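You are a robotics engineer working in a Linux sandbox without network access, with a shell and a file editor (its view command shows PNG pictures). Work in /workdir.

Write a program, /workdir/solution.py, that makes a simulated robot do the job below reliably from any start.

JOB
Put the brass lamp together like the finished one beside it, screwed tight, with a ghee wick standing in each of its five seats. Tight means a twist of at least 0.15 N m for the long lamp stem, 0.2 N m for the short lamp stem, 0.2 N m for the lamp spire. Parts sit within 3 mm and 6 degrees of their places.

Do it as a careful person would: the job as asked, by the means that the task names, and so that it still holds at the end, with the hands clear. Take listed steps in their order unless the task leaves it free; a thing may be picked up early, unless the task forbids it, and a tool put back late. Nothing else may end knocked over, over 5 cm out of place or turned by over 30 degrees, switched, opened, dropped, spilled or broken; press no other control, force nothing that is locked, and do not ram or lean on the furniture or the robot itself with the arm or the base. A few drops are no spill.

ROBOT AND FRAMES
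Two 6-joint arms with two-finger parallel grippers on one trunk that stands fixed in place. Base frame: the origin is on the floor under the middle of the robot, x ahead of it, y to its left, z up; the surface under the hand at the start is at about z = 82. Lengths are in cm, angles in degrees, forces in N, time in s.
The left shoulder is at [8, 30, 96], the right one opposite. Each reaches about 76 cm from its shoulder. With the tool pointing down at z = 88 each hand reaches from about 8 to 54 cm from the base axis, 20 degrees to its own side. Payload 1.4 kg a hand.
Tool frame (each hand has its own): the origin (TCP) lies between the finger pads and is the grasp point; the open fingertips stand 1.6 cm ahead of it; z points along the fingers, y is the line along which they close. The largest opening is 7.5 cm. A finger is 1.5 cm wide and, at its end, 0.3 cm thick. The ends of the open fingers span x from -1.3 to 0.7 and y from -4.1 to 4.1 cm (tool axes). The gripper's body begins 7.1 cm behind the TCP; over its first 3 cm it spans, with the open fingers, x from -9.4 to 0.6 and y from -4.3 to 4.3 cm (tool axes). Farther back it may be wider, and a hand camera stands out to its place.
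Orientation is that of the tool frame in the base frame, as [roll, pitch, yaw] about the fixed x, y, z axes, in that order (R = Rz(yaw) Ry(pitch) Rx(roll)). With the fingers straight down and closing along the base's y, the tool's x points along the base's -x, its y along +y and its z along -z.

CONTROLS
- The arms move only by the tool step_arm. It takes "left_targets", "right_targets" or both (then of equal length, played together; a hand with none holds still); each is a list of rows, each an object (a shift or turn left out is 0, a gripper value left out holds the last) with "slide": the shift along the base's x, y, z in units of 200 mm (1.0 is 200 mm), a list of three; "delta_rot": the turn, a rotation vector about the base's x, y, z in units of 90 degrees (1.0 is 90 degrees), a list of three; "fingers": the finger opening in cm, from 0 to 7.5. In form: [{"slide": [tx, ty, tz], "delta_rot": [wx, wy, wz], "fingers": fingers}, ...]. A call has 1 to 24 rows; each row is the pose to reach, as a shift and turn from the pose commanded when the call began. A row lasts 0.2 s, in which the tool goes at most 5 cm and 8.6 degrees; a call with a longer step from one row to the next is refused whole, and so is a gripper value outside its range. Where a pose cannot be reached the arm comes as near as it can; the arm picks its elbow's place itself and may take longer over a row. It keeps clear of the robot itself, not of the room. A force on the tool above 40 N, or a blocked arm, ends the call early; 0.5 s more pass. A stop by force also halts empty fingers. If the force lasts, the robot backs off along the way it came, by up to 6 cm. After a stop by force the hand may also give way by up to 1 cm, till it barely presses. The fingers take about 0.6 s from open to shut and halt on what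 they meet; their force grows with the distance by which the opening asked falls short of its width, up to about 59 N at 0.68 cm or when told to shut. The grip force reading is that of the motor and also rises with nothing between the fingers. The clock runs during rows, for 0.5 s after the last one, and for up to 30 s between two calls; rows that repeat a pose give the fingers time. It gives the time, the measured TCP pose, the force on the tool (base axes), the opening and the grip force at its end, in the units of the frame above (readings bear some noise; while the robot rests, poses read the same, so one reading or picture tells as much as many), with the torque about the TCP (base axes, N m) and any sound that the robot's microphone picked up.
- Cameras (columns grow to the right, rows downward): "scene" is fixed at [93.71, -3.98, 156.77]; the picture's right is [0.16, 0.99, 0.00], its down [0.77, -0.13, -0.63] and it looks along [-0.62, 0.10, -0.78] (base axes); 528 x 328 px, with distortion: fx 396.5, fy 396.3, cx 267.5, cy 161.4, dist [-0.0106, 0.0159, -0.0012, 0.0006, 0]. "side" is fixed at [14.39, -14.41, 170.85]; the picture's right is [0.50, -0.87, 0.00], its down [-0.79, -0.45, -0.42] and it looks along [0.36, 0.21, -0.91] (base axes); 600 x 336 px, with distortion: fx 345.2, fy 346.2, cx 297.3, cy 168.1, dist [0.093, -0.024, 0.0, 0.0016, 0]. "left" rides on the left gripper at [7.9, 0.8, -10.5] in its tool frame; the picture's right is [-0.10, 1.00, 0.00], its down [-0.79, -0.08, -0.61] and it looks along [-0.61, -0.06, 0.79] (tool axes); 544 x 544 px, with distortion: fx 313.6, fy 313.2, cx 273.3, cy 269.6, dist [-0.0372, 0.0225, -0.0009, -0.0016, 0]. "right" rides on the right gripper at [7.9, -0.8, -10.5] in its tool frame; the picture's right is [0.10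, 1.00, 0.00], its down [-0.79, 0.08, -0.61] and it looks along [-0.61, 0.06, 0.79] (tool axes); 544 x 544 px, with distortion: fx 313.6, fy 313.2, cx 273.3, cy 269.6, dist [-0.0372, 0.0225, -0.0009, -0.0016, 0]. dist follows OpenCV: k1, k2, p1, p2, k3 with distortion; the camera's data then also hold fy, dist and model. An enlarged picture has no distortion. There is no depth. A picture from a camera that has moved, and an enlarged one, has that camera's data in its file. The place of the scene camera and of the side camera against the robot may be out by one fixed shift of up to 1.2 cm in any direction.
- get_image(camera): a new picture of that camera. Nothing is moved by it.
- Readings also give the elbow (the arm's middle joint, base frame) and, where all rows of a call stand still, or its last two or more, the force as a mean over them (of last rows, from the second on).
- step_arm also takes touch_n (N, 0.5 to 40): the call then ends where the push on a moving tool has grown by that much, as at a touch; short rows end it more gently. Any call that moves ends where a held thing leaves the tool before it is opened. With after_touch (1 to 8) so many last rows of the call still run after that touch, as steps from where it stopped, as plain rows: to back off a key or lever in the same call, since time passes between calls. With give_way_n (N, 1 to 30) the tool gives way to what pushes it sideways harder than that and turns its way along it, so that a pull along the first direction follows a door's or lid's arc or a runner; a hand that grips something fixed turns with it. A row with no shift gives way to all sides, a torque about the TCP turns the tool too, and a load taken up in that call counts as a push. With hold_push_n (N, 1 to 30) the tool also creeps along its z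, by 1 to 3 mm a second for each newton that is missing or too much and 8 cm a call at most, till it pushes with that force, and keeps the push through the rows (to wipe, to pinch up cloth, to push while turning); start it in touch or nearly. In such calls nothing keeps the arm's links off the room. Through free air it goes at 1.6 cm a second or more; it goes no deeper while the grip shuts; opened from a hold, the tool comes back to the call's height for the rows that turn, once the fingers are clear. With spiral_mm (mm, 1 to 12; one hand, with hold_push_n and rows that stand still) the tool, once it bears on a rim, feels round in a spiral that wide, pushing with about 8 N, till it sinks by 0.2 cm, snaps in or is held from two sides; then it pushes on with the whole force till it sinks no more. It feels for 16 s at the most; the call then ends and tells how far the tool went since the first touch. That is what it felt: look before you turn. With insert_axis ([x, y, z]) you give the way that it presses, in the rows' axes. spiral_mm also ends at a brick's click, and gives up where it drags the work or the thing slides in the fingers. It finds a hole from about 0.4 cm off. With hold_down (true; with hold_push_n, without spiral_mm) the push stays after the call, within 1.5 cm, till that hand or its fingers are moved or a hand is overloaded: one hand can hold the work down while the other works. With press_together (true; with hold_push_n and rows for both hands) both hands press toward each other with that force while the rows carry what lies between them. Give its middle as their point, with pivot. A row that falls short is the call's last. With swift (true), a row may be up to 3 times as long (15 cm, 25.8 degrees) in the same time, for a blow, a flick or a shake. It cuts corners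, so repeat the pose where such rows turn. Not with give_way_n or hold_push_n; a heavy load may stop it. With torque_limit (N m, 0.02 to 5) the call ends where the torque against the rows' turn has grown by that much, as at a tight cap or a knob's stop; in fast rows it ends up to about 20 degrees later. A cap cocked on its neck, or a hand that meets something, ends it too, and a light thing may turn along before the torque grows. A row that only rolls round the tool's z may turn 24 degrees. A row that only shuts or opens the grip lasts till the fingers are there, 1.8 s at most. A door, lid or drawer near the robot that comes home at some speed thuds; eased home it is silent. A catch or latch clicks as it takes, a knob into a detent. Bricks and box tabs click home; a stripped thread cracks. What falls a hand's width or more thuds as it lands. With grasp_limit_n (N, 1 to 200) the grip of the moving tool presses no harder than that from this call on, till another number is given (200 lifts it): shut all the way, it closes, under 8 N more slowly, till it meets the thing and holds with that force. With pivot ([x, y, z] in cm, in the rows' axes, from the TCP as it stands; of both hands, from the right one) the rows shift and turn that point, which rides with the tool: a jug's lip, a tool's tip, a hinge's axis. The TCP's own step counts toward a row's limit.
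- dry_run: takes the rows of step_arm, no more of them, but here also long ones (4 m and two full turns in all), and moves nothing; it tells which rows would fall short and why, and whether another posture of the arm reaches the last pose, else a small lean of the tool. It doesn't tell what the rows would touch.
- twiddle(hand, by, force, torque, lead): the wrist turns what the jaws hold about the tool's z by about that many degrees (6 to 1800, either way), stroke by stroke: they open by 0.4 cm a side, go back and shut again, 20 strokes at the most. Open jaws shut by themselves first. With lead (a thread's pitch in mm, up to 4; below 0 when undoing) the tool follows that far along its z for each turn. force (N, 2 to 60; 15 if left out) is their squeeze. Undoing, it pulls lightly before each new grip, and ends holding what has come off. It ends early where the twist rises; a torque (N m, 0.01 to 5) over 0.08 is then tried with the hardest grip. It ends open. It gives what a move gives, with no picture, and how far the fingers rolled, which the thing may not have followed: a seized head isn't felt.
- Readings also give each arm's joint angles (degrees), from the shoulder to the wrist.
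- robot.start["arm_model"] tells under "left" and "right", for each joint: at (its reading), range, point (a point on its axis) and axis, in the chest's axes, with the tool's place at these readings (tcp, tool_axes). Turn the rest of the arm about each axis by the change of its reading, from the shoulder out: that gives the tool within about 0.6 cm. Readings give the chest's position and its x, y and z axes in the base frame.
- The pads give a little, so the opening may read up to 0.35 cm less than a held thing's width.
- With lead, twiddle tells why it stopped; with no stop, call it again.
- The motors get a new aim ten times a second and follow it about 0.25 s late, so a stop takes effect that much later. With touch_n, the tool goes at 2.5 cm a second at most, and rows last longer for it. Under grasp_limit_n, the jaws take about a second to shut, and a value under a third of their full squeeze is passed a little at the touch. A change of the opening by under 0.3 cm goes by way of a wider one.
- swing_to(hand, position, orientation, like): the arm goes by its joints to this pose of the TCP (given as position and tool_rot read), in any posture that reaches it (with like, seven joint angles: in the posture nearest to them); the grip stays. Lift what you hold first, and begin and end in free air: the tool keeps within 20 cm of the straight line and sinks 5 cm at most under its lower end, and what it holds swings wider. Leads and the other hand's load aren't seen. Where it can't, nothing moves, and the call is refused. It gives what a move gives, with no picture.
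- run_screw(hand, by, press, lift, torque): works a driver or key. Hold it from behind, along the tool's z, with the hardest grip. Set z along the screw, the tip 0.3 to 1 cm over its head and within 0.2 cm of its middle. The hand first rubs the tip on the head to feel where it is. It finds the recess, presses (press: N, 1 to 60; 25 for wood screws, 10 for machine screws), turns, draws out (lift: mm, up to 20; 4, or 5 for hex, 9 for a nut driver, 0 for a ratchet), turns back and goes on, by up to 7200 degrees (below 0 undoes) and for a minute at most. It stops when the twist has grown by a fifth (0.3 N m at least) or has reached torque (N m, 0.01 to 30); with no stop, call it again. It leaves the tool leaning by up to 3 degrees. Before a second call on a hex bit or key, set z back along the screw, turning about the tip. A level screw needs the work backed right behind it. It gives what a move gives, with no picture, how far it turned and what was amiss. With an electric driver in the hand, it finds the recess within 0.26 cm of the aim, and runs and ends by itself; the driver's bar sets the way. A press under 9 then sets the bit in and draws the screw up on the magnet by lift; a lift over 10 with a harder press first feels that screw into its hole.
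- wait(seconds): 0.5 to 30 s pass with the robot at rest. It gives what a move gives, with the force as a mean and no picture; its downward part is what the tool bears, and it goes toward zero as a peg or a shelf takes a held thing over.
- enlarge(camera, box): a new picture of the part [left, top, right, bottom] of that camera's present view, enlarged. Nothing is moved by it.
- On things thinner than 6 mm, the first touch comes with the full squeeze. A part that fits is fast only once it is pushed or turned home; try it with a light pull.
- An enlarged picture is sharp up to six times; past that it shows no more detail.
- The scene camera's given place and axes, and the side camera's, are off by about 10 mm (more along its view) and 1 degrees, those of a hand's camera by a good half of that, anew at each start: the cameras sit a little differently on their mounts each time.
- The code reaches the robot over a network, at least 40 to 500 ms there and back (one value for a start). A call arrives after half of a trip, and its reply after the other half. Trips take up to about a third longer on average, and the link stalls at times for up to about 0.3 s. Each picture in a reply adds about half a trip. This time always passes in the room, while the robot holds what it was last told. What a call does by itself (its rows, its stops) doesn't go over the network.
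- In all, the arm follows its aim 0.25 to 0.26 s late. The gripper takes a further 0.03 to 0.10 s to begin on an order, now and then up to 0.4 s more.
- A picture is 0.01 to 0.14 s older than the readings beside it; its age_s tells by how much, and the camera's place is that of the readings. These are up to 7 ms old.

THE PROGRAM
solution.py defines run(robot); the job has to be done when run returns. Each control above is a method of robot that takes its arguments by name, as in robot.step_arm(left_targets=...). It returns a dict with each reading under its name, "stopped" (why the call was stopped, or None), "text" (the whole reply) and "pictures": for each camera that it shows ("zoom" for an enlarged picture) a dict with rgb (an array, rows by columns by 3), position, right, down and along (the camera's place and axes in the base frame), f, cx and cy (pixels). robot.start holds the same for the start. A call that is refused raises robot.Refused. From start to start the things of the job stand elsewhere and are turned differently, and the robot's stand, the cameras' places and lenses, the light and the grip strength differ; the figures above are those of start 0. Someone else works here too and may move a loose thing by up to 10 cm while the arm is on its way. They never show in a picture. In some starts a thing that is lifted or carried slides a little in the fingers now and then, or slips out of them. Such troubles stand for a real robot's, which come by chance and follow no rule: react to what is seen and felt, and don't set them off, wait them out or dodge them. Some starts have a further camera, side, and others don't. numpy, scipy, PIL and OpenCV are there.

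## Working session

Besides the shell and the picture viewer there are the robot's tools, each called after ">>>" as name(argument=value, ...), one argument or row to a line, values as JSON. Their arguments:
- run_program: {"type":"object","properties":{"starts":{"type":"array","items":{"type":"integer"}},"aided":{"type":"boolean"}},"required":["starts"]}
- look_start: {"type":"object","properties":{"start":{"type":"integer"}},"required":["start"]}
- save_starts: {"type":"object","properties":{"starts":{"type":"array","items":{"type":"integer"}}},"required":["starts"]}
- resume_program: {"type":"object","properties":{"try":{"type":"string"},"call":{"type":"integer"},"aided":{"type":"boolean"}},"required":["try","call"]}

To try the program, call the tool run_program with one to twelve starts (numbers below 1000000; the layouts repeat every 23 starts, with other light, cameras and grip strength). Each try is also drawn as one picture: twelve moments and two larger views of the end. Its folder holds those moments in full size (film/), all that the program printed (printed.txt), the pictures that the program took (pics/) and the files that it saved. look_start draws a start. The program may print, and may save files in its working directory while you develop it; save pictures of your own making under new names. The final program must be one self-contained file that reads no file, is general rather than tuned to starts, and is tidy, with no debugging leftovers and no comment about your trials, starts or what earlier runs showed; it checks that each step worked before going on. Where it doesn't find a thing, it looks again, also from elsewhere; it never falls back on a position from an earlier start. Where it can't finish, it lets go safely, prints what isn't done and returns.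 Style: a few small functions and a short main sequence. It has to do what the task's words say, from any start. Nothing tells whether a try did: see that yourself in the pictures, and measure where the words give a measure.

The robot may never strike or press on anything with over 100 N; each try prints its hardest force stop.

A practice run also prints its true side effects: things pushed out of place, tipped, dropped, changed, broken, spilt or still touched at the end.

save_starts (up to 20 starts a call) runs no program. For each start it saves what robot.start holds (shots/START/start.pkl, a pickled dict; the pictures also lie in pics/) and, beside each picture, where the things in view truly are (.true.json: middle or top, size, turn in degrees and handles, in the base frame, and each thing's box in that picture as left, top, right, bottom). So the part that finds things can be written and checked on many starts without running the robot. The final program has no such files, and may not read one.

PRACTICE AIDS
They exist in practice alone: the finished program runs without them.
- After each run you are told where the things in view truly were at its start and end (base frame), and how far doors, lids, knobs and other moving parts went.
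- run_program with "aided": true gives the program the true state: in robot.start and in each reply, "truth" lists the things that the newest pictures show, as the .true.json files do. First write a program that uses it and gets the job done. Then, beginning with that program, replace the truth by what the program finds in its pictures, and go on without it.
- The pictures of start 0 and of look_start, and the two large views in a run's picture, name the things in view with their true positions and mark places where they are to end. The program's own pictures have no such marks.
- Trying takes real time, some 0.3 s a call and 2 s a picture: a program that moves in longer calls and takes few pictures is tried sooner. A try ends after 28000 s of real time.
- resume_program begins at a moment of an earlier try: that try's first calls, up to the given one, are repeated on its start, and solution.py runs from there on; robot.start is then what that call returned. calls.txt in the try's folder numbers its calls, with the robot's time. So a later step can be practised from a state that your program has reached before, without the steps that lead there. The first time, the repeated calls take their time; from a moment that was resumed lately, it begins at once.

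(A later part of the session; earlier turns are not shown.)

```bash
cd /workdir/dev; cat src/f_find.py src/g_plan.py
```

```text
# ---------------------------------------------------------------- finding things

# What is looked for, in this order, and how much of its outline it must show.
STAGES = [(("finished lamp", "dish", "lamp", "collar"), 0.43), (("long stem", "short stem", "spire"), 0.5),
          (("wick",), 0.7), (("wick",), 0.48)]


def grid(middle, half, step):
    xs, ys = (np.arange(m - h, m + h, step) for m, h in zip(middle, np.broadcast_to(half, 2)))
    return np.stack(np.meshgrid(xs, ys, COUNTER), -1).reshape(-1, 3)


def at_rest(thing, axes, spot=ORIGIN):
    """The thing with these axes, resting with its middle over the spot."""
    skin = thing.placed(pose(axes=axes)).skin()
    return thing.placed(pose(spot - [*axes[:2, 2] * (skin @ axes[:, 2]).mean(), skin[:, 2].min()], axes))


def ways_to_rest(thing, tilt):
    if thing.kind == "board":
        yaws = range(-90, 90, 3)
    elif tilt:
        yaws = range(0, 360, 24 if thing.kind == "wick" else 12)
    else:
        yaws = [0] if thing.is_round else range(0, 360 if thing.kind == "lamp" else 72, 12)
    return [at_rest(thing, turn(yaw * UP) @ turn([0, tilt, 0])) for yaw in yaws]


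def proposals(views, shapes, places, shown, count, blur=2.5):
    """Tries the shapes at all the places, in the views that show each place, and gives the best few."""
    found, cells, yellower = [], places[:, :2] // 12, bool((places[:, 2] < COUNTER + 2).all())
    for cell, shape in itertools.product(np.unique(cells, axis=0), shapes):
        some = (cells == cell).all(1)
        spots, middle, total = places[some], places[some].mean(0), 0
        for view, sees in zip(views, shown[:, some]):
            if sees.any():
                points, outward = view.outline(shape.placed(pose(middle) @ shape.T))
                total = total + sees * view.agreement(points + (spots - middle)[:, None], outward, yellower, blur).mean(1)
        scores = total / (shown[:, some].sum(0) + 0.3)
        found += [(scores[i], spots[i], shape) for i in peaks(scores, spots, count)]
    best = peaks(np.array([row[0] for row in found]), np.array([row[1] for row in found]), count)
    return [shape.placed(pose(spot) @ shape.T) for _, spot, shape in (found[i] for i in best)]


def peaks(scores, places, count, apart=1.8):
    order, best = np.argsort(-scores), []
    while len(order) and len(best) < count:
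        best.append(order[0])
        order = order[norm(places[order] - places[order[0]]) > apart]
    return best


def slack(thing, shift):
    """The spread of a resting thing's pose."""
    if thing.is_raised:
        return spread(shift, 5, 0.15, 8)
    return spread(shift, 5, 0.05, 8) if thing.tilt > 3 else spread(shift, 0, 0, 0 if thing.is_round else 4)


def adjust(scene, views, reaches=(6, 4, 3, 2, 2)):
    """Brings the cameras of these views and all known things into agreement."""
    marks = scene.things + [scene.board]
    free = {thing: slack(thing, 0.5) for thing in marks} | {view.camera: spread(0.7, 0.7, spin=0.7) for view in views}
    refine(views, marks, free, reaches)


def find_board(scene, view):
    places = grid((50, 0), (24, 45), 0.8)
    yellowness = packed(cv2.blur(view.rgb @ [0.5, 0.5, -1], (99, 99)))
    places = places[view.shows(places) & (sample(yellowness, view.project(places)) > 25)]
    boards = proposals([view], ways_to_rest(scene.board, 0), places, np.ones((1, len(places))), 3, blur=5)
    boards += [Thing("board", moved(board.T, by=90 * UP)) for board in boards]
    for board in boards:
        search([view], [board], board, spread(0.8, 0.5, spin=1.5), blurs=(6, 4, 2))
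    if not boards:
        raise Trouble("the board was not found")
    scene.board = max(boards, key=lambda board: evidence([view], board))
    level = pose([*scene.board.place[:2], COUNTER], turn(bearing(scene.board.T[:, 0]) * UP))
    view.camera.T, scene.board.T = level @ inverse(scene.board.T) @ view.camera.T, level


def overlaps(thing, others):
    skin = thing.skin()
    hull = Block(skin)
    return any((hull.distance(other.skin()) < -0.15).any() or np.median(Block(low).distance(skin)) < 0
               for other in others for low in [other.skin()[other.skin()[:, 2] < other.place[2] + 10]]
               if norm(other.place - thing.place) < 20)


def find_kinds(scene, views, kinds, places, least):
    """Adds the lost things of these kinds, the most telling outlines first."""
    wanted = {kind: Thing(kind, pose(), PIECES.get(kind, lamp_pieces(scene.done))) for kind in scene.lost if kind in kinds}
    if not wanted:
        return
    golden = np.array([view.is_golden(places + UP) for view in views])
    places, golden = places[golden.any(0)], golden[:, golden.any(0)]
    shown = np.array([view.shows(places + 0.5 * UP, scene.things) for view in views])
    likely = (golden & shown).sum(0) > 0.6 * shown.sum(0)
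    found = [thing for kind in wanted for tilt in TILTS.get(kind, [0]) for thing in
             proposals(views, ways_to_rest(wanted[kind], tilt), places[likely], shown[:, likely], 9 if kind == "wick" else 3)]
    for thing in found:
        search(views, [thing], thing, slack(thing, 0.3), blurs=(2.5, 1.5), others=scene.things)
        refine(views, [thing], {thing: slack(thing, 0.3)}, (3, 2, 2), scene.things)
    while found := [thing for thing in found if thing.kind in scene.lost
                    and not overlaps(thing, scene.things) and match(views, thing, scene.things) > least]:
        found.sort(key=lambda thing: evidence(views, thing, scene.things))
        scene.things.append(found.pop())


def find_on_lamp(scene, views):
    """Adds the next part if it is lost and stands on the lamp, screwed down or not."""
    kind, place = scene.to_do[0]
    if kind in scene.lost and kind != "wick" and scene.all("lamp"):
        found = [Thing(kind, scene.lamp.T @ pose(place + rise * UP, shape.T[:3, :3]))
                 for rise in (0, 0.3, 0.6, 1) for shape in ways_to_rest(Thing(kind, pose()), 0)]
        for part in found:
            refine(views, [part], {part: slack(part, 0.1)}, others=scene.things)
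        part = max(found, key=lambda part: evidence(views, part, scene.things))
        scene.things += [part] * bool(match(views, part, scene.things) > 0.45)


def find_lost(scene, views, stages=STAGES):
    places = grid((50, 10), (30, 56), 0.4)
    places[:, 2] = scene.ground(places)
    for kinds, least in stages:
        find_on_lamp(scene, views)
        find_kinds(scene, views, kinds, places, least)
    adjust(scene, views)


def check(scene, kind):
    """Books each step with a part of this kind as done or not, by whether close pictures show the part in its place."""
    lamp, places = scene.lamp, [place for other, place in STEPS if other == kind]
    views = look(scene, scene.left, {lamp: slack(lamp, 0.3)}, lamp.at(places[0][2]))
    for place in places:
        part = Thing(kind, lamp.T @ pose(place))
        scene.book((kind, place), False)
        refine(views, [part], {part: spread(0.2, 3, 0.1)}, (5, 3, 2), scene.things)
        sits = norm(inner(lamp.T, part.place) - place) < 0.29 and part.tilt < 6
        scene.book((kind, place), sits and match(views, part, scene.things) > 0.45)
    return views


def search_dish(scene):
    """Looks into the dish from several sides for wicks, in their seats or not."""
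    arm, lamp, views = scene.left, scene.lamp, []
    for heading in arm.heading_to(lamp.place) + np.array([35, -35, 0]):
        poses = [pose(lamp.at(28) - ring(8, 0, np.radians(heading)), tool_axes(heading, lean)) for lean in (35, 45, 55)]
        if poses := [T for T in poses if leeway(arm.joints_for(T)) > 1 and min(Room(scene, arm).gaps(arm.joints_for(T))) > 2]:
            travel(scene, arm, poses[0])
            views += look(scene, arm, {})
    views, floor = views[:-1] + check(scene, "wick"), grid((0, 0), 5.8, 0.2) * [1, 1, 0]
    find_kinds(scene, views, ["wick"], floor[abs(norm(floor) - 3.9) < 1.9] + lamp.at(WICK_PLACES[0][2] + 0.1), 0.55)


def locate(scene, view, error):
    """Finds a camera's true pose from the known things in its picture; tells whether that worked."""
    marks, given = scene.things + [scene.board], view.camera.T
    search([view], marks, view.camera, error, blurs=(12, 8, 8, 6, 4, 3, 2), others=marks)
    refine([view], marks, {view.camera: spread(0.7, 1, spin=1)})
    found = np.concatenate([hits([view], mark, marks) for mark in marks])
    if found.sum() < 0.35 * len(found) + 30:
        view.camera.T = given
    return view.camera.T is not given


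def fit_mount(arm, views):
    """Finds the hand camera's place on the gripper from where its pictures show the fingers."""
    outlines = [(FINGER_OUTLINE + (0, arm.width / 2, 0)) * (1, side, 1) for side in (1, -1)]
    fingers = [Thing("fingers", np.eye(4), [(Wire(outline, ORIGIN, golden=False), ORIGIN) for outline in outlines])]
    views = [copy.copy(view) for view in views]
    for view in views:
        view.camera, view.links = arm.mount, []
    search(views, fingers, arm.mount, spread(0.4, 0.4, spin=0.4), blurs=(8, 6, 5, 4, 3, 2, 1.5))
    refine(views, fingers, {arm.mount: spread(0.2, 0.2, spin=0.2)}, reaches=(4, 3, 2, 2))


def look_around(scene, arm, overview, shift):
    """Pictures of the things from several poses of the hand; they also tell where hand and camera truly are."""
    middle, views, joints = np.mean([thing.place for thing in scene.things + [scene.board]], 0), [], []
    out = np.clip(norm((middle - arm.shoulder[:3, 3])[:2]) - 20, 26, 40) + shift
    for swing, distance, height, heading, lean in ((0, 26, 101, 0, 12), (25, 24, 102, 10, 20), (0, out, 98, 0, 42),
                                                   (-22, out - 2, 99, 45, 30), (14, out - 4, 100, -40, 28)):
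        T = reach_pose(arm, arm.heading_to(middle) + arm.side * swing + shift, distance, height, arm.side * heading, lean)
        if leeway(arm.joints_for(T)) > 1 and min(Room(scene, arm).gaps(arm.joints_for(T))) > 4:
            travel(scene, arm, T, WIDE_OPEN)
            if locate(scene, view := scene.hand_view(arm), spread(1.3, 3, spin=3)):
                views, joints = views + [view], joints + [arm.q]
                if len(views) == 2:
                    find_lost(scene, [overview, *views], STAGES[:1])
                arm.calibrate(joints, views)
    park(scene, arm)
    return joints, views


def drop_doubtful(scene, views, least):
    scene.things = [thing for thing in scene.things if (hits(views, thing, scene.things) - least).sum() >= 0]
    scene.things = [thing for thing in scene.things if scene.all("lamp") or not thing.is_raised]


def survey(scene, shift):
    """Looks for all the things from the scene camera and both hands, and calibrates the cameras and the arms on them."""
    overview = scene.mosaic()
    if not scene.things:
        find_board(scene, overview)
    else:
        adjust(scene, [overview], (10, 6, 4, 3, 2))
    drop_doubtful(scene, [overview], 0.4)
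    find_lost(scene, [overview])
    for arm in scene.arms:
        if not arm.has_moved:
            leave_start(scene, arm)
        park(scene, arm)
    tours = {arm: look_around(scene, arm, overview, shift) for arm in scene.arms}
    views = [overview] + [view for _, seen in tours.values() for view in seen]
    adjust(scene, views)
    drop_doubtful(scene, views, 0.45)
    scene.things = scene.without(*(wick for wick in scene.all("wick") if wick.is_raised or match(views, wick, scene.things) < 0.75))
    find_lost(scene, views, STAGES[:-1])
    for arm, (joints, seen) in tours.items():
        fit_mount(arm, seen)
        arm.calibrate(joints, seen)
    if len(scene.done) >= len(LEVEL):
        search_dish(scene)
    find_lost(scene, views, STAGES[-1:])
    scene.home = scene.lamp.place.copy()
    places = np.vstack([scene.board.skin(), scene.any("finished lamp")[0].place, *(thing.place for thing in scene.things)])
    scene.zone = scene.zone or Block([(x, y, z) for x, y, _ in places for z in (0, 2 * COUNTER)])
    return views




# ---------------------------------------------------------------- choosing grips and places

# A way to hold a thing: how freely (not at all below 0), the tool's heading and lean, and its lean against the thing.
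Way = collections.namedtuple("Way", "ease heading lean slant")
Move = collections.namedtuple("Move", "ease arm thing take goal leave", defaults=[None] * 5)
EASY, STROKE_STEP, MOST_SKEW = 1.6, 7.5, 16


def grip_pose(thing, heading, lean):
    """The hand's pose to grip a thing; on one that leans or lies the fingers close nearly square to its axis."""
    point, depth = thing.at(thing.grip.height), thing.grip.depth
    if thing.lies:
        point[2], depth = max(point[2], thing.bottom + 1.2), 0.95
    if thing.leans:
        skew = (heading - bearing(thing.axis) + 90) % 180 - 90
        heading += np.clip(skew, -MOST_SKEW, MOST_SKEW) - skew
    return pose(point, tool_axes(heading, lean)) @ pose(-depth * UP)


def stand_off(T, share=1.0):
    return moved(T, share * (2.5 * UP - 3.5 * T[:3, 2]))


def approach(T):
    return [stand_off(T), stand_off(T, 2.2)]


def opening(thing):
    return min(WIDE_OPEN, thing.grip.width + thing.grip.play)


def ease(room, poses, width, floor=0):
    """How freely the arm takes all these poses, by the joints' leeway and the gaps; not exact below floor."""
    joints = [room.arm.joints_for(T) for T in poses]
    least = min(EASY, *(leeway(q) / 8 for q in joints))
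    for q in joints:
        if least > floor:
            gap, fingertips = room.gaps(q, width)
            least = min(least, gap - 0.4 if fingertips > 0.1 else -1)
    return least


def ways_to_hold(scene, arm, thing, leans=None, rise=2, *left_out):
    """The best way at each of these leans to grip the thing and lift it by rise."""
    room, ways = Room(scene, arm, thing, *left_out), []
    leans = range(-48 if thing.lies else 24, 60, 4) if leans is None else leans
    if thing.leans:
        choices = [(bearing(side * thing.axis) + np.array([0, -MOST_SKEW, MOST_SKEW]), side * thing.tilt) for side in (1, -1)]
    else:
        choices = [(arm.heading_to(thing.place) + np.array(sorted(range(-126, 127, 9), key=abs)), 0)]
    for lean, (headings, tilt) in itertools.product(leans, choices):
        best = Way(0, 0, 0, 0)
        for heading in headings:
            cost = (0.04 if thing.leans else 0.003) * abs(heading - headings[0]) + 0.004 * abs(abs(lean) - 36)
            if EASY - cost > best.ease:
                T = grip_pose(thing, heading, lean)
                value = ease(room, [T, moved(T, rise * UP), *approach(T)], opening(thing), best.ease)
                best = max(best, Way(value * (1 - cost / EASY), heading, lean, lean + tilt))
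        ways += [best] * bool(best.ease > 0)
    return ways


def best_move(scene, arm, thing, takes, goal, rise=2, tip=0):
    """The freest way from one of these grips to the goal, where the thing may be left tipped by tip degrees."""
    leans = [lean for lean in range(-52, 60, 4) if goal.lies or any(abs(lean - take.slant) <= tip for take in takes)]
    moves = [Move(2 / (1 / take.ease + 1 / leave.ease) * (1 - abs(take.slant - leave.slant) / 50), arm, thing, take, goal, leave)
             for leave in ways_to_hold(scene, arm, goal, leans, rise, thing)
             for take in takes if abs(take.slant - leave.slant) <= tip]
    return max([Move(0), *moves], key=lambda move: move.ease)


def elbow_room(scene, thing, spots, *left_out):
    """The gap that the thing would have to the others at each spot; below 0 where it can't stand."""
    skin = inner(thing.T, thing.skin())
    radius, base = (norm(points[:, :2]).max() for points in (skin, skin[skin[:, 2] < 0.1]))
    others = np.vstack([other.skin()[:, :2] for other in scene.without(thing, *left_out)])
    brink = abs(scene.board_distance(spots)) - base - 0.7
    return np.where(brink > 0, cKDTree(others).query(spots[:, :2])[0] - radius, brink)


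def free_spots(scene, thing, arms, reach):
    """Some spots with room for the thing, if possible within this reach of these arms."""
    spots = grid(scene.board.place[:2], (26, 44), 1.0)
    spots[:, 2] = scene.ground(spots)
    spots = spots[scene.zone.distance(spots) < -2]
    far = np.max([norm((spots - arm.shoulder[:3, 3])[:, :2]) for arm in arms], 0)
    gaps = elbow_room(scene, thing, spots)
    scores = np.minimum(gaps, 6) - 0.4 * np.maximum(far - reach, 0) - 0.03 * norm(spots - thing.place)
    spots, scores = spots[gaps > 1], scores[gaps > 1]
    return spots[peaks(scores, spots, 8, 4)]


def moves_aside(scene, thing):
    """Moves that stand the thing on a free spot; failing these, moves that lay it with its top toward the arm."""
    takes = {arm: ways for arm in scene.arms if (ways := ways_to_hold(scene, arm, thing))}
    tip = thing.leans * (30 if thing.kind == "wick" else 10)
    moves = [best_move(scene, arm, thing, takes[arm], at_rest(thing, np.eye(3), spot), tip=tip)
             for arm in takes for spot in free_spots(scene, thing, (arm, scene.left), 50)]
    if thing.lies and not any(move.ease for move in moves):
        for arm, swing in itertools.product(takes, (120, -120)):
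            for spot in free_spots(scene, thing, [arm], 42):
                goal = at_rest(thing, turn((arm.heading_to(spot) + swing) * UP) @ turn([0, thing.tilt, 0]), spot)
                moves.append(best_move(scene, arm, thing, takes[arm], goal, tip=42))
    return [move for move in moves if move.ease]


def handiness(scene, arm, thing, leans, *left_out):
    """How freely the arm could take the thing once the lamp stands complete."""
    future = copy.copy(scene)
    future.things = scene.without(*left_out) + [Thing("finished lamp", scene.lamp.T)]
    return max((way.ease for way in ways_to_hold(future, arm, thing, leans)), default=0)


def best_move_aside(scene, thing):
    def worth(move):
        after = handiness(scene, scene.left, move.goal, (40, 48), thing)
        return 2 / (1 / move.ease + 1 / (after + 0.3 * thing.leans)) if after or thing.leans else 0

    return max([Move(0)] + [move._replace(ease=worth(move)) for move in moves_aside(scene, thing)], key=lambda move: move.ease)


def next_move(scene, thing, goal, rise):
    """The left arm's move that brings the thing to its goal, or else a move that prepares for that."""
    direct = best_move(scene, scene.left, thing, ways_to_hold(scene, scene.left, thing) * (not thing.leans), goal, rise)
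    if direct.take and direct.take.ease > 0.45 * EASY:
        return direct
    aside = best_move_aside(scene, thing)
    return aside if 0.45 * aside.ease > (direct.take.ease if direct.take else 0) else direct


def clearing_move(scene, thing):
    """A move that takes away one of the loose things that keep the hands from this one."""
    near = sorted(scene.loose, key=lambda other: (other is not thing, norm(other.skin() - thing.at(thing.grip.height)).min()))[1:5]
    for count, other in enumerate(near, 1):
        if any(way.ease > 0.2 for arm in scene.arms for way in ways_to_hold(scene, arm, thing, None, 2, *near[:count])):
            return best_move_aside(scene, other)
    return Move(0)


def rolling_path(scene, thing):
    """The arm and the poses with which shut fingertips roll a lying thing nearer and into the open."""
    middle, radius = thing.at(thing.grip.height), thing.grip.width / 2
    others, paths = cKDTree(np.vstack([other.skin() for other in scene.without(thing)])), []

    def worth(shift):
        far = min(norm((middle + shift - arm.shoulder[:3, 3])[:2]) for arm in scene.arms)
        outside = scene.zone.distance((middle + shift)[None])[0]
        return others.query(thing.skin() + shift)[0].clip(0, 6).mean() - max(far, 55) - max(outside, -2)

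    for arm, angle in itertools.product(scene.arms, (90, -90, 50, -50, 130, -130)):
        room, along = Room(scene, arm, thing), ring(1, 0, np.radians(bearing(thing.axis) + angle))
        gain = (worth(5 * along) - worth(ORIGIN) + 0.5) * np.sin(np.radians(angle)) ** 2
        starts = [(middle - (radius + 1.4) * along, 1), (middle + radius * (0.5 * UP - 0.6 * along), 0.5)]
        for (start, hold), swing, lean in itertools.product(starts * bool(gain > 0), range(-60, 61, 20), range(30, 66, 5)):
            T = pose(start, tool_axes(arm.heading_to(start) + swing, lean)) @ pose(-FINGER_OUTLINE[3])
            poses = [moved(T, ahead * along + rise * UP) for ahead, rise in ((0, 4), (0, 0), (4, 0), (8, 0), (7, 4))]
            paths.append((gain * hold * np.tanh(2 * ease(room, poses, SHUT)), arm, poses))
    value, arm, poses = max([(0, None, None), *paths], key=lambda path: path[0])
    if not arm:
        raise Trouble(f"the {thing.kind} lies out of reach")
    return arm, poses


def widest_sweep(scene, part):
    """The lean and the headings of the longest stroke that turns a part on the lamp, and the heading to come in by."""
    room, straight = Room(scene, scene.left, part, scene.lamp), scene.left.heading_to(part.place)
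    best = 0, [], 0
    for lean in (40, 32, 48, 56, 64):
        poses = {heading: grip_pose(part, heading, lean) for heading in straight - np.arange(-8, 9) * STROKE_STEP}
        for is_free, run_of in itertools.groupby(poses, key=lambda heading: ease(room, [poses[heading]], opening(part)) > 1):
            sweep = list(run_of)
            if is_free and len(sweep) > len(best[1]) + 1:
                if entries := [heading for heading in sweep if ease(room, approach(poses[heading]), opening(part)) > 0.6]:
                    best = lean, sweep, around(entries, straight, 0)[0]
    if len(best[1]) < 5:
        raise Trouble(f"there is no room to turn the {part.kind}")
    return best


def sweep_poses(scene, part, lean, headings, shift=ORIGIN):
    """The poses of a stroke that also shifts the lamp, through those headings that are still free where it now stands."""
    room, poses = Room(scene, scene.left, part, scene.lamp), [grip_pose(part, heading, lean) for heading in headings]
    poses = [T for T in poses if ease(room, [T], opening(part)) > 0.3]
    if len(poses) < 2:
        raise Trouble(f"there is no room to turn the {part.kind}")
    shifted = list(map(moved, poses, np.linspace(0, shift, len(poses))))
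    return shifted if ease(room, shifted, opening(part)) > 0.2 else poses


def around(headings, middle, angle):
    """The part of a sweep, this angle wide, that lies nearest to the middle."""
    return sorted(sorted(headings, key=lambda heading: abs(heading - middle))[:2 + int(angle / STROKE_STEP - 0.5)], reverse=True)


def handiest_wick(scene):
    """A wick that is on the lamp already, or else the one that is easiest to take."""
    def worth(wick):
        arms = scene.arms if wick.lies or not ways_to_hold(scene, scene.left, wick, (32, 40)) else [scene.left]
        ways = [way for arm in arms for way in ways_to_hold(scene, arm, wick, (-40, -16, 8, 32) if wick.lies else (32, 40))]
        return wick.is_raised, max(ways, default=[0])[0] / len(arms)

    return max(scene.any("wick"), key=worth)


def seat_angles(scene, turned=0):
    """The empty seats' angles round the lamp, from its side toward the left shoulder, after a clockwise turn."""
    near = scene.left.heading_to(scene.lamp.place) + turned - bearing(scene.lamp.T[:, 0])
    return np.array([(bearing(place) - near) % 360 - 180 for _, place in scene.to_do])


def homeward(scene):
    """A small shift that undoes the lamp's creeping and keeps it clear of the finished lamp and within easy reach."""
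    most = 32 / np.ptp(scene.lamp.skin()[:, 2]).clip(12)
    spots = scene.lamp.place + np.vstack([ORIGIN, *(ring(r, 0, np.arange(0, 6.2, 0.4)) for r in (most / 2, most))])
    gaps = elbow_room(scene, Thing("foot", scene.lamp.T), spots, scene.lamp)
    apart, far = norm(spots - scene.any("finished lamp")[0].place), norm((spots - scene.left.shoulder[:3, 3])[:, :2])
    scores = 3 * np.minimum(gaps, 3) + 2 * np.minimum(apart, 21) - np.maximum(far, 50) - 0.8 * norm(spots - scene.home)
    return spots[scores.argmax()] - scene.lamp.place
```

```bash
cd /workdir/dev; cat src/h_work.py src/i_main.py
```

```text
# ---------------------------------------------------------------- handling the parts

IN_HAND = spread(0.3, 3, spin=2)
NEAR = spread(0, 0, 0.1)
TIGHT = {"long stem": 0.15, "short stem": 0.2, "spire": 0.2}  # N m
IDLE_TWIST = 0.13  # N m that the joints' friction adds to the reading
PUSH = 12.5  # N down on the lamp, so that the friction under its foot bears that twist


def reach_for(scene, arm, thing, heading, lean):
    """Brings the open fingers round the thing, looking at it on the way."""
    park(scene, scene.other(arm))
    travel(scene, arm, stand_off(grip_pose(thing, heading, lean), 2.2), opening(thing))
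    planned, is_in_dish = thing.at(thing.grip.height), thing.kind == "wick" and thing.is_raised
    for share in (1, 0.25, 0):
        look(scene, arm, {thing: slack(thing, 0.3) + NEAR * (thing is not scene.lamp)}, planned if is_in_dish else None)
        if norm(thing.at(thing.grip.height) - planned) > 1:
            raise Trouble(f"the {thing.kind} has moved")
        arm.glide(stand_off(grip_pose(thing, heading, lean), share), pace=0.6)
    arm.settle(grip_pose(thing, heading, lean))


def holds_load(arm):
    if arm.load:
        arm.send([arm.aim] * 3, SHUT)
    return arm.load and arm.squeeze > 2


def grip(arm, thing):
    arm.send([(arm.aim + arm.q) / 2])
    arm.send([arm.aim] * 3, 0 if thing.lies else SHUT, grasp_limit_n=thing.grip.squeeze)
    if abs(arm.width - thing.grip.width) > 0.5 or arm.squeeze < 2:
        raise Trouble(f"the fingers did not close on the {thing.kind}")


def pick_up(scene, arm, thing, way):
    reach_for(scene, arm, thing, way.heading, way.lean)
    grip(arm, thing)
    held, width = thing.placed(inverse(arm.T) @ thing.T), arm.width
    point = held.at(thing.grip.height)
    arm.load, arm.lift = thing, thing.grip.weight
    arm.hold = moved(held.T, (0, -point[1], 0), turn_between(held.axis, held.axis * (1, 0, 1)), point)
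    arm.glide(moved(arm.T, 2 * UP), pace=0.3)
    if arm.width < width - 0.5 or arm.squeeze < 2:
        raise Trouble(f"the {thing.kind} slipped")


def let_go(arm):
    arm.relax()
    play, arm.load = arm.load.grip.play if arm.load else 2, None
    arm.send([], arm.width + play)


def resting_pose(scene, arm, goal, T):
    """The hand's pose near T that rests its load on the goal's spot, turned like the goal as far as there is room."""
    room, by = Room(scene, arm, goal), turn_between((T @ arm.hold)[:3, 2], goal.axis)
    for share in (1, 0.75, 0.5, 0.25, 0):
        held = arm.load.placed(moved(T, by=share * by) @ arm.hold)
        x, y, _ = goal.at(1) - held.at(1)
        resting = moved(T, (x, y, goal.bottom - held.bottom), share * by)
        if ease(room, [resting], arm.width) > 0.2:
            break
    return resting


def put_down(scene, arm, goal, way):
    """Lowers the load till it bears on the counter, and leaves it there."""
    thing, T = arm.load, grip_pose(goal, way.heading, way.lean)
    travel(scene, arm, moved(resting_pose(scene, arm, goal, T), 2 * UP))
    for height in (0.7, -0.15):
        look(scene, arm, {thing: IN_HAND})
        arm.glide(moved(resting_pose(scene, arm, goal, T), height * UP), pace=0.2)
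    let_go(arm)
    thing.T = moved(thing.T, by=turn_between(thing.axis, goal.axis))
    thing.T[2, 3] += goal.bottom - thing.bottom
    arm.glide(stand_off(arm.T, 2.2), pace=0.4)
    look(scene, arm, {thing: slack(thing, 0.4)})


def carried_to(arm, T, point):
    """The hand's pose nearest to T that has its load upright on this point."""
    held = arm.load.placed(T @ arm.hold)
    return moved(T, point - held.place, turn_between(held.axis, UP), held.place)


def lower_in(scene, place, mouth):
    """Lines the left hand's load up over a place on the lamp, whose stud or rim begins mouth above it, and lowers it."""
    arm, thing, lamp = scene.left, scene.left.load, scene.lamp
    reach = outer(lamp.T, place + mouth * UP) - arm.shoulder[:3, 3]
    slant = -reach * [1, 1, 0] * reach[2] / dot(reach[:2], reach[:2])

    def way_in(height):
        return outer(lamp.T, place) + height * UP + max(height - mouth + 0.1, 0) * slant

    for _ in range(16):
        look(scene, arm, {thing: IN_HAND, lamp: slack(lamp, 0.3)}, way_in(mouth))
        height = thing.place[2] - way_in(0)[2]
        aside = norm(thing.place - way_in(height))
        if thing.leans:
            break
        if aside < 0.25 and height < 0.2:
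            return
        if aside < 0.25 and height < mouth - 0.25:
            arm.glide(carried_to(arm, arm.T, way_in(-0.15)), pace=0.2)
        elif aside < 0.09 and thing.tilt < 2 and mouth + 0.1 < height < mouth + 0.7:
            arm.dip(height - max(mouth - 0.7, -0.2))
        else:
            if height < mouth + 0.1:
                arm.dip(height - mouth - 0.5)
            arm.settle(carried_to(arm, arm.T, way_in(mouth + 0.4)), (0.05, 0.05, 0.2), arm.hold[:3, 3])
    raise Trouble(f"the {thing.kind} did not go into its place")


def fit_on(scene, place, mouth, way):
    """Leaves the left hand's load in a place on the lamp, or else lifts it clear again."""
    arm = scene.left
    above = carried_to(arm, pose(axes=tool_axes(way.heading, way.lean)), outer(scene.lamp.T, place + (mouth + 1.8) * UP))
    travel(scene, arm, above)
    try:
        lower_in(scene, place, mouth)
    except Trouble:
        arm.glide(moved(arm.T, ((above - arm.T)[2, 3] + 1) * UP), pace=0.3)
        raise
    let_go(arm)
    arm.glide(stand_off(arm.T, 2), pace=0.5)


def carry_out(scene, move, finish=None):
    """Makes the move; if it can't be finished, puts the thing back."""
    origin = move.thing.placed(move.thing.T)
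    pick_up(scene, move.arm, move.thing, move.take)
    try:
        (finish or functools.partial(put_down, scene, move.arm, move.goal))(move.leave)
    except Trouble:
        if holds_load(move.arm):
            put_down(scene, move.arm, origin, move.take)
        raise


def roll(scene, thing):
    arm, (above, *poses) = rolling_path(scene, thing)
    park(scene, scene.other(arm))
    travel(scene, arm, above, SHUT)
    look(scene, arm, {})
    arm.settle(above, 0.3)
    for T in poses:
        arm.glide(T, pace=0.12)


def bring(scene, thing, place, mouth):
    """Puts a thing in a place on the lamp, first freeing it, standing it up or passing it nearer if need be."""
    for _ in range(7):
        goal = thing.placed(scene.lamp.T @ pose(place))
        move = next_move(scene, thing, goal, mouth + 1.8)
        if move.goal is goal:
            return carry_out(scene, move, functools.partial(fit_on, scene, place, mouth))
        if not move.ease and not (move := clearing_move(scene, thing)).ease:
            break
        carry_out(scene, move)
    if thing.lies and not thing.is_raised:
        roll(scene, thing)
    raise Trouble(f"the {thing.kind} could not be gripped where it was")


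def stroke(scene, part, lean, headings, push, shift=ORIGIN):
    """Turns a part on the lamp clockwise through the headings; gives the twist that this took at the end."""
    arm, lamp = scene.left, scene.lamp
    arm.glide(sweep_poses(scene, part, lean, headings)[0])
    look(scene, arm, {part: spread(0.3, 1, 0.1), lamp: slack(lamp, 0.3)})
    first, *poses = sweep_poses(scene, part, lean, headings, shift)
    arm.settle(first, 0.3)
    grip(arm, part)
    arm.lift, hold = -push, inner(arm.T, part.at(part.grip.height))
    arm.follow([arm.q, *map(arm.joints_for, poses)], rest=3)
    twist, (x, y, _) = arm.moment[2], outer(arm.T, hold)
    let_go(arm)
    lamp.T, part.T = (pose((x, y, thing.place[2]), lamp.T[:3, :3]) for thing in (lamp, part))
    return twist


def back_out(arm, part, heading, lean):
    arm.glide(grip_pose(part, heading, lean))
    arm.glide(stand_off(arm.T, 2), pace=0.6)


def screw_tight(scene, part):
    """Screws the part down till two strokes in a row have taken the twist that is asked for."""
    (lean, headings, entry), tight = widest_sweep(scene, part), TIGHT[part.kind] + IDLE_TWIST
    reach_for(scene, scene.left, part, entry, lean)
    for count in range(int(2500 / STROKE_STEP / (len(headings) - 1))):
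        if stroke(scene, part, lean, headings, PUSH if count else 3) > tight:
            twist = stroke(scene, part, lean, around(headings, entry, 45), PUSH, homeward(scene))
            if twist > tight and abs(part.place - scene.lamp.at(LEVEL[part.kind]))[2] < 0.2:
                return back_out(scene.left, part, entry, lean)
    raise Trouble(f"the {part.kind} did not come tight")


def join(scene, part, place):
    """Checks that the part sits in its place; from then on it is a piece of the lamp."""
    if not part.is_round:
        scene.lamp.T = pose(scene.lamp.place, turn(bearing(part.T[:, 0]) * UP))
    scene.things.remove(part)
    scene.book((part.kind, place), True)
    check(scene, part.kind)
    if (part.kind, place) in scene.to_do:
        raise Trouble(f"the {part.kind} does not sit in its place")


def find_yaw(scene):
    """Finds how the lamp has turned: by the dish's spouts, then by the wicks."""
    lamp = scene.lamp
    views = look(scene, scene.left, {}, lamp.at(LEVEL["dish"]))
    for yaws in (range(-36, 36, 6), range(0, 360, 72)):
        trials = [lamp.placed(moved(lamp.T, by=yaw * UP)) for yaw in yaws]
        edges = [[view.edges(trial, scene.without(lamp)) for view in views] for trial in trials]
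        scores = [np.concatenate([view.agreement(points[None], outward, rim, 4)[0]
                                  for view, (points, _, outward, rim) in zip(views, row) if len(points)]).mean() for row in edges]
        lamp.T = trials[np.argmax(scores)].T
        refine(views, [lamp], {lamp: slack(lamp, 0.3)}, (8, 5, 3), scene.things)


def turn_lamp(scene, angle):
    """Turns the whole lamp by its spire, clockwise so that it stays tight, as far as one stroke goes."""
    lamp = scene.lamp
    lean, headings, entry = widest_sweep(scene, lamp)
    headings = around(headings, entry, angle)
    reach_for(scene, scene.left, lamp, entry, lean)
    stroke(scene, lamp, lean, headings, 0, homeward(scene))
    lamp.T = moved(lamp.T, by=(headings[-1] - headings[0]) * UP)
    back_out(scene.left, lamp, entry, lean)
    find_yaw(scene)


def make_room(scene, part):
    """Moves those other parts aside that could not be gripped any more once the lamp has grown."""
    for thing in scene.loose:
        if thing is not part and not any(handiness(scene, arm, thing, None, *scene.loose) > 0.6 for arm in scene.arms):
            if (move := best_move_aside(scene, thing)).ease:
                carry_out(scene, move)


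def mount(scene, kind, place):
    part, lamp = scene.any(kind)[0], scene.lamp
    if not part.is_raised:
        make_room(scene, part)
    rest = resting_place(kind, place)
    if part.place[2] > lamp.at(rest[2] + 0.28)[2] or not part.is_raised:
        bring(scene, part, rest, lamp.skin()[:, 2].max() - lamp.at(rest[2])[2])
    if kind in THREADED:
        screw_tight(scene, part)
    if not lamp.is_round:
        find_yaw(scene)
    join(scene, part, place)


def set_wick(scene):
    """Sets a wick in a side seat; after the first, the lamp is turned to bring all the empty seats within reach."""
    wick = handiest_wick(scene)
    if wick.is_raised and not best_move_aside(scene, wick).ease:
        turn_lamp(scene, 75)
        raise Trouble("a wick that lies in the dish was out of reach")
    if wick.is_raised:
        carry_out(scene, best_move_aside(scene, wick))
    for _ in range(6):
        if len(scene.to_do) < 5 and abs(seat_angles(scene)).max() > 124:
            turn_lamp(scene, min(range(0, 360, 3), key=lambda turned: max(abs(seat_angles(scene, turned)).max(), 100)))
    _, place = scene.to_do[abs(seat_angles(scene) + 85).argmin()]
    bring(scene, wick, np.array(place), 0.3)
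    join(scene, wick, place)


# ---------------------------------------------------------------- the job

def free_hand(scene, arm):
    """Sets down what the hand still holds, opens it and draws it back; its load then counts as lost."""
    load = arm.load
    if holds_load(arm):
        height = load.bottom - scene.ground(load.place)
        arm.glide(moved(arm.T, -min(height, 3) * UP), pace=0.2)
    if load or Room(scene, arm).gaps(arm.q)[0] < 2.5:
        let_go(arm)
        arm.glide(stand_off(arm.T, 2), pace=0.4)
    park(scene, arm)
    scene.things = scene.without(load)


def attempt(scene, action, *arguments):
    """Tells whether the action went through."""
    try:
        action(scene, *arguments)
    except (Trouble, scene.robot.Refused) as trouble:
        print("Trouble:", trouble)
        return False
    return True


def assemble(scene, shift):
    survey(scene, shift)
    if scene.lost:
        raise Trouble(f"the {scene.lost[0]} was not found")
    while scene.to_do:
        if scene.to_do[0][0] == "wick":
            set_wick(scene)
        else:
            mount(scene, *scene.to_do[0])


def run(robot):
    scene = Scene(robot)
    for shift in (0, 3, -3, 6, -6) * 2:
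        attempt(scene, assemble, shift)
        for arm in scene.arms:
            if arm.has_moved and not attempt(scene, free_hand, arm):
                attempt(scene, free_hand, arm)
        if not scene.to_do:
            return print("The lamp is put together and its wicks are set.")
    print("Not done:", ", ".join(kind for kind, _ in scene.to_do))
```

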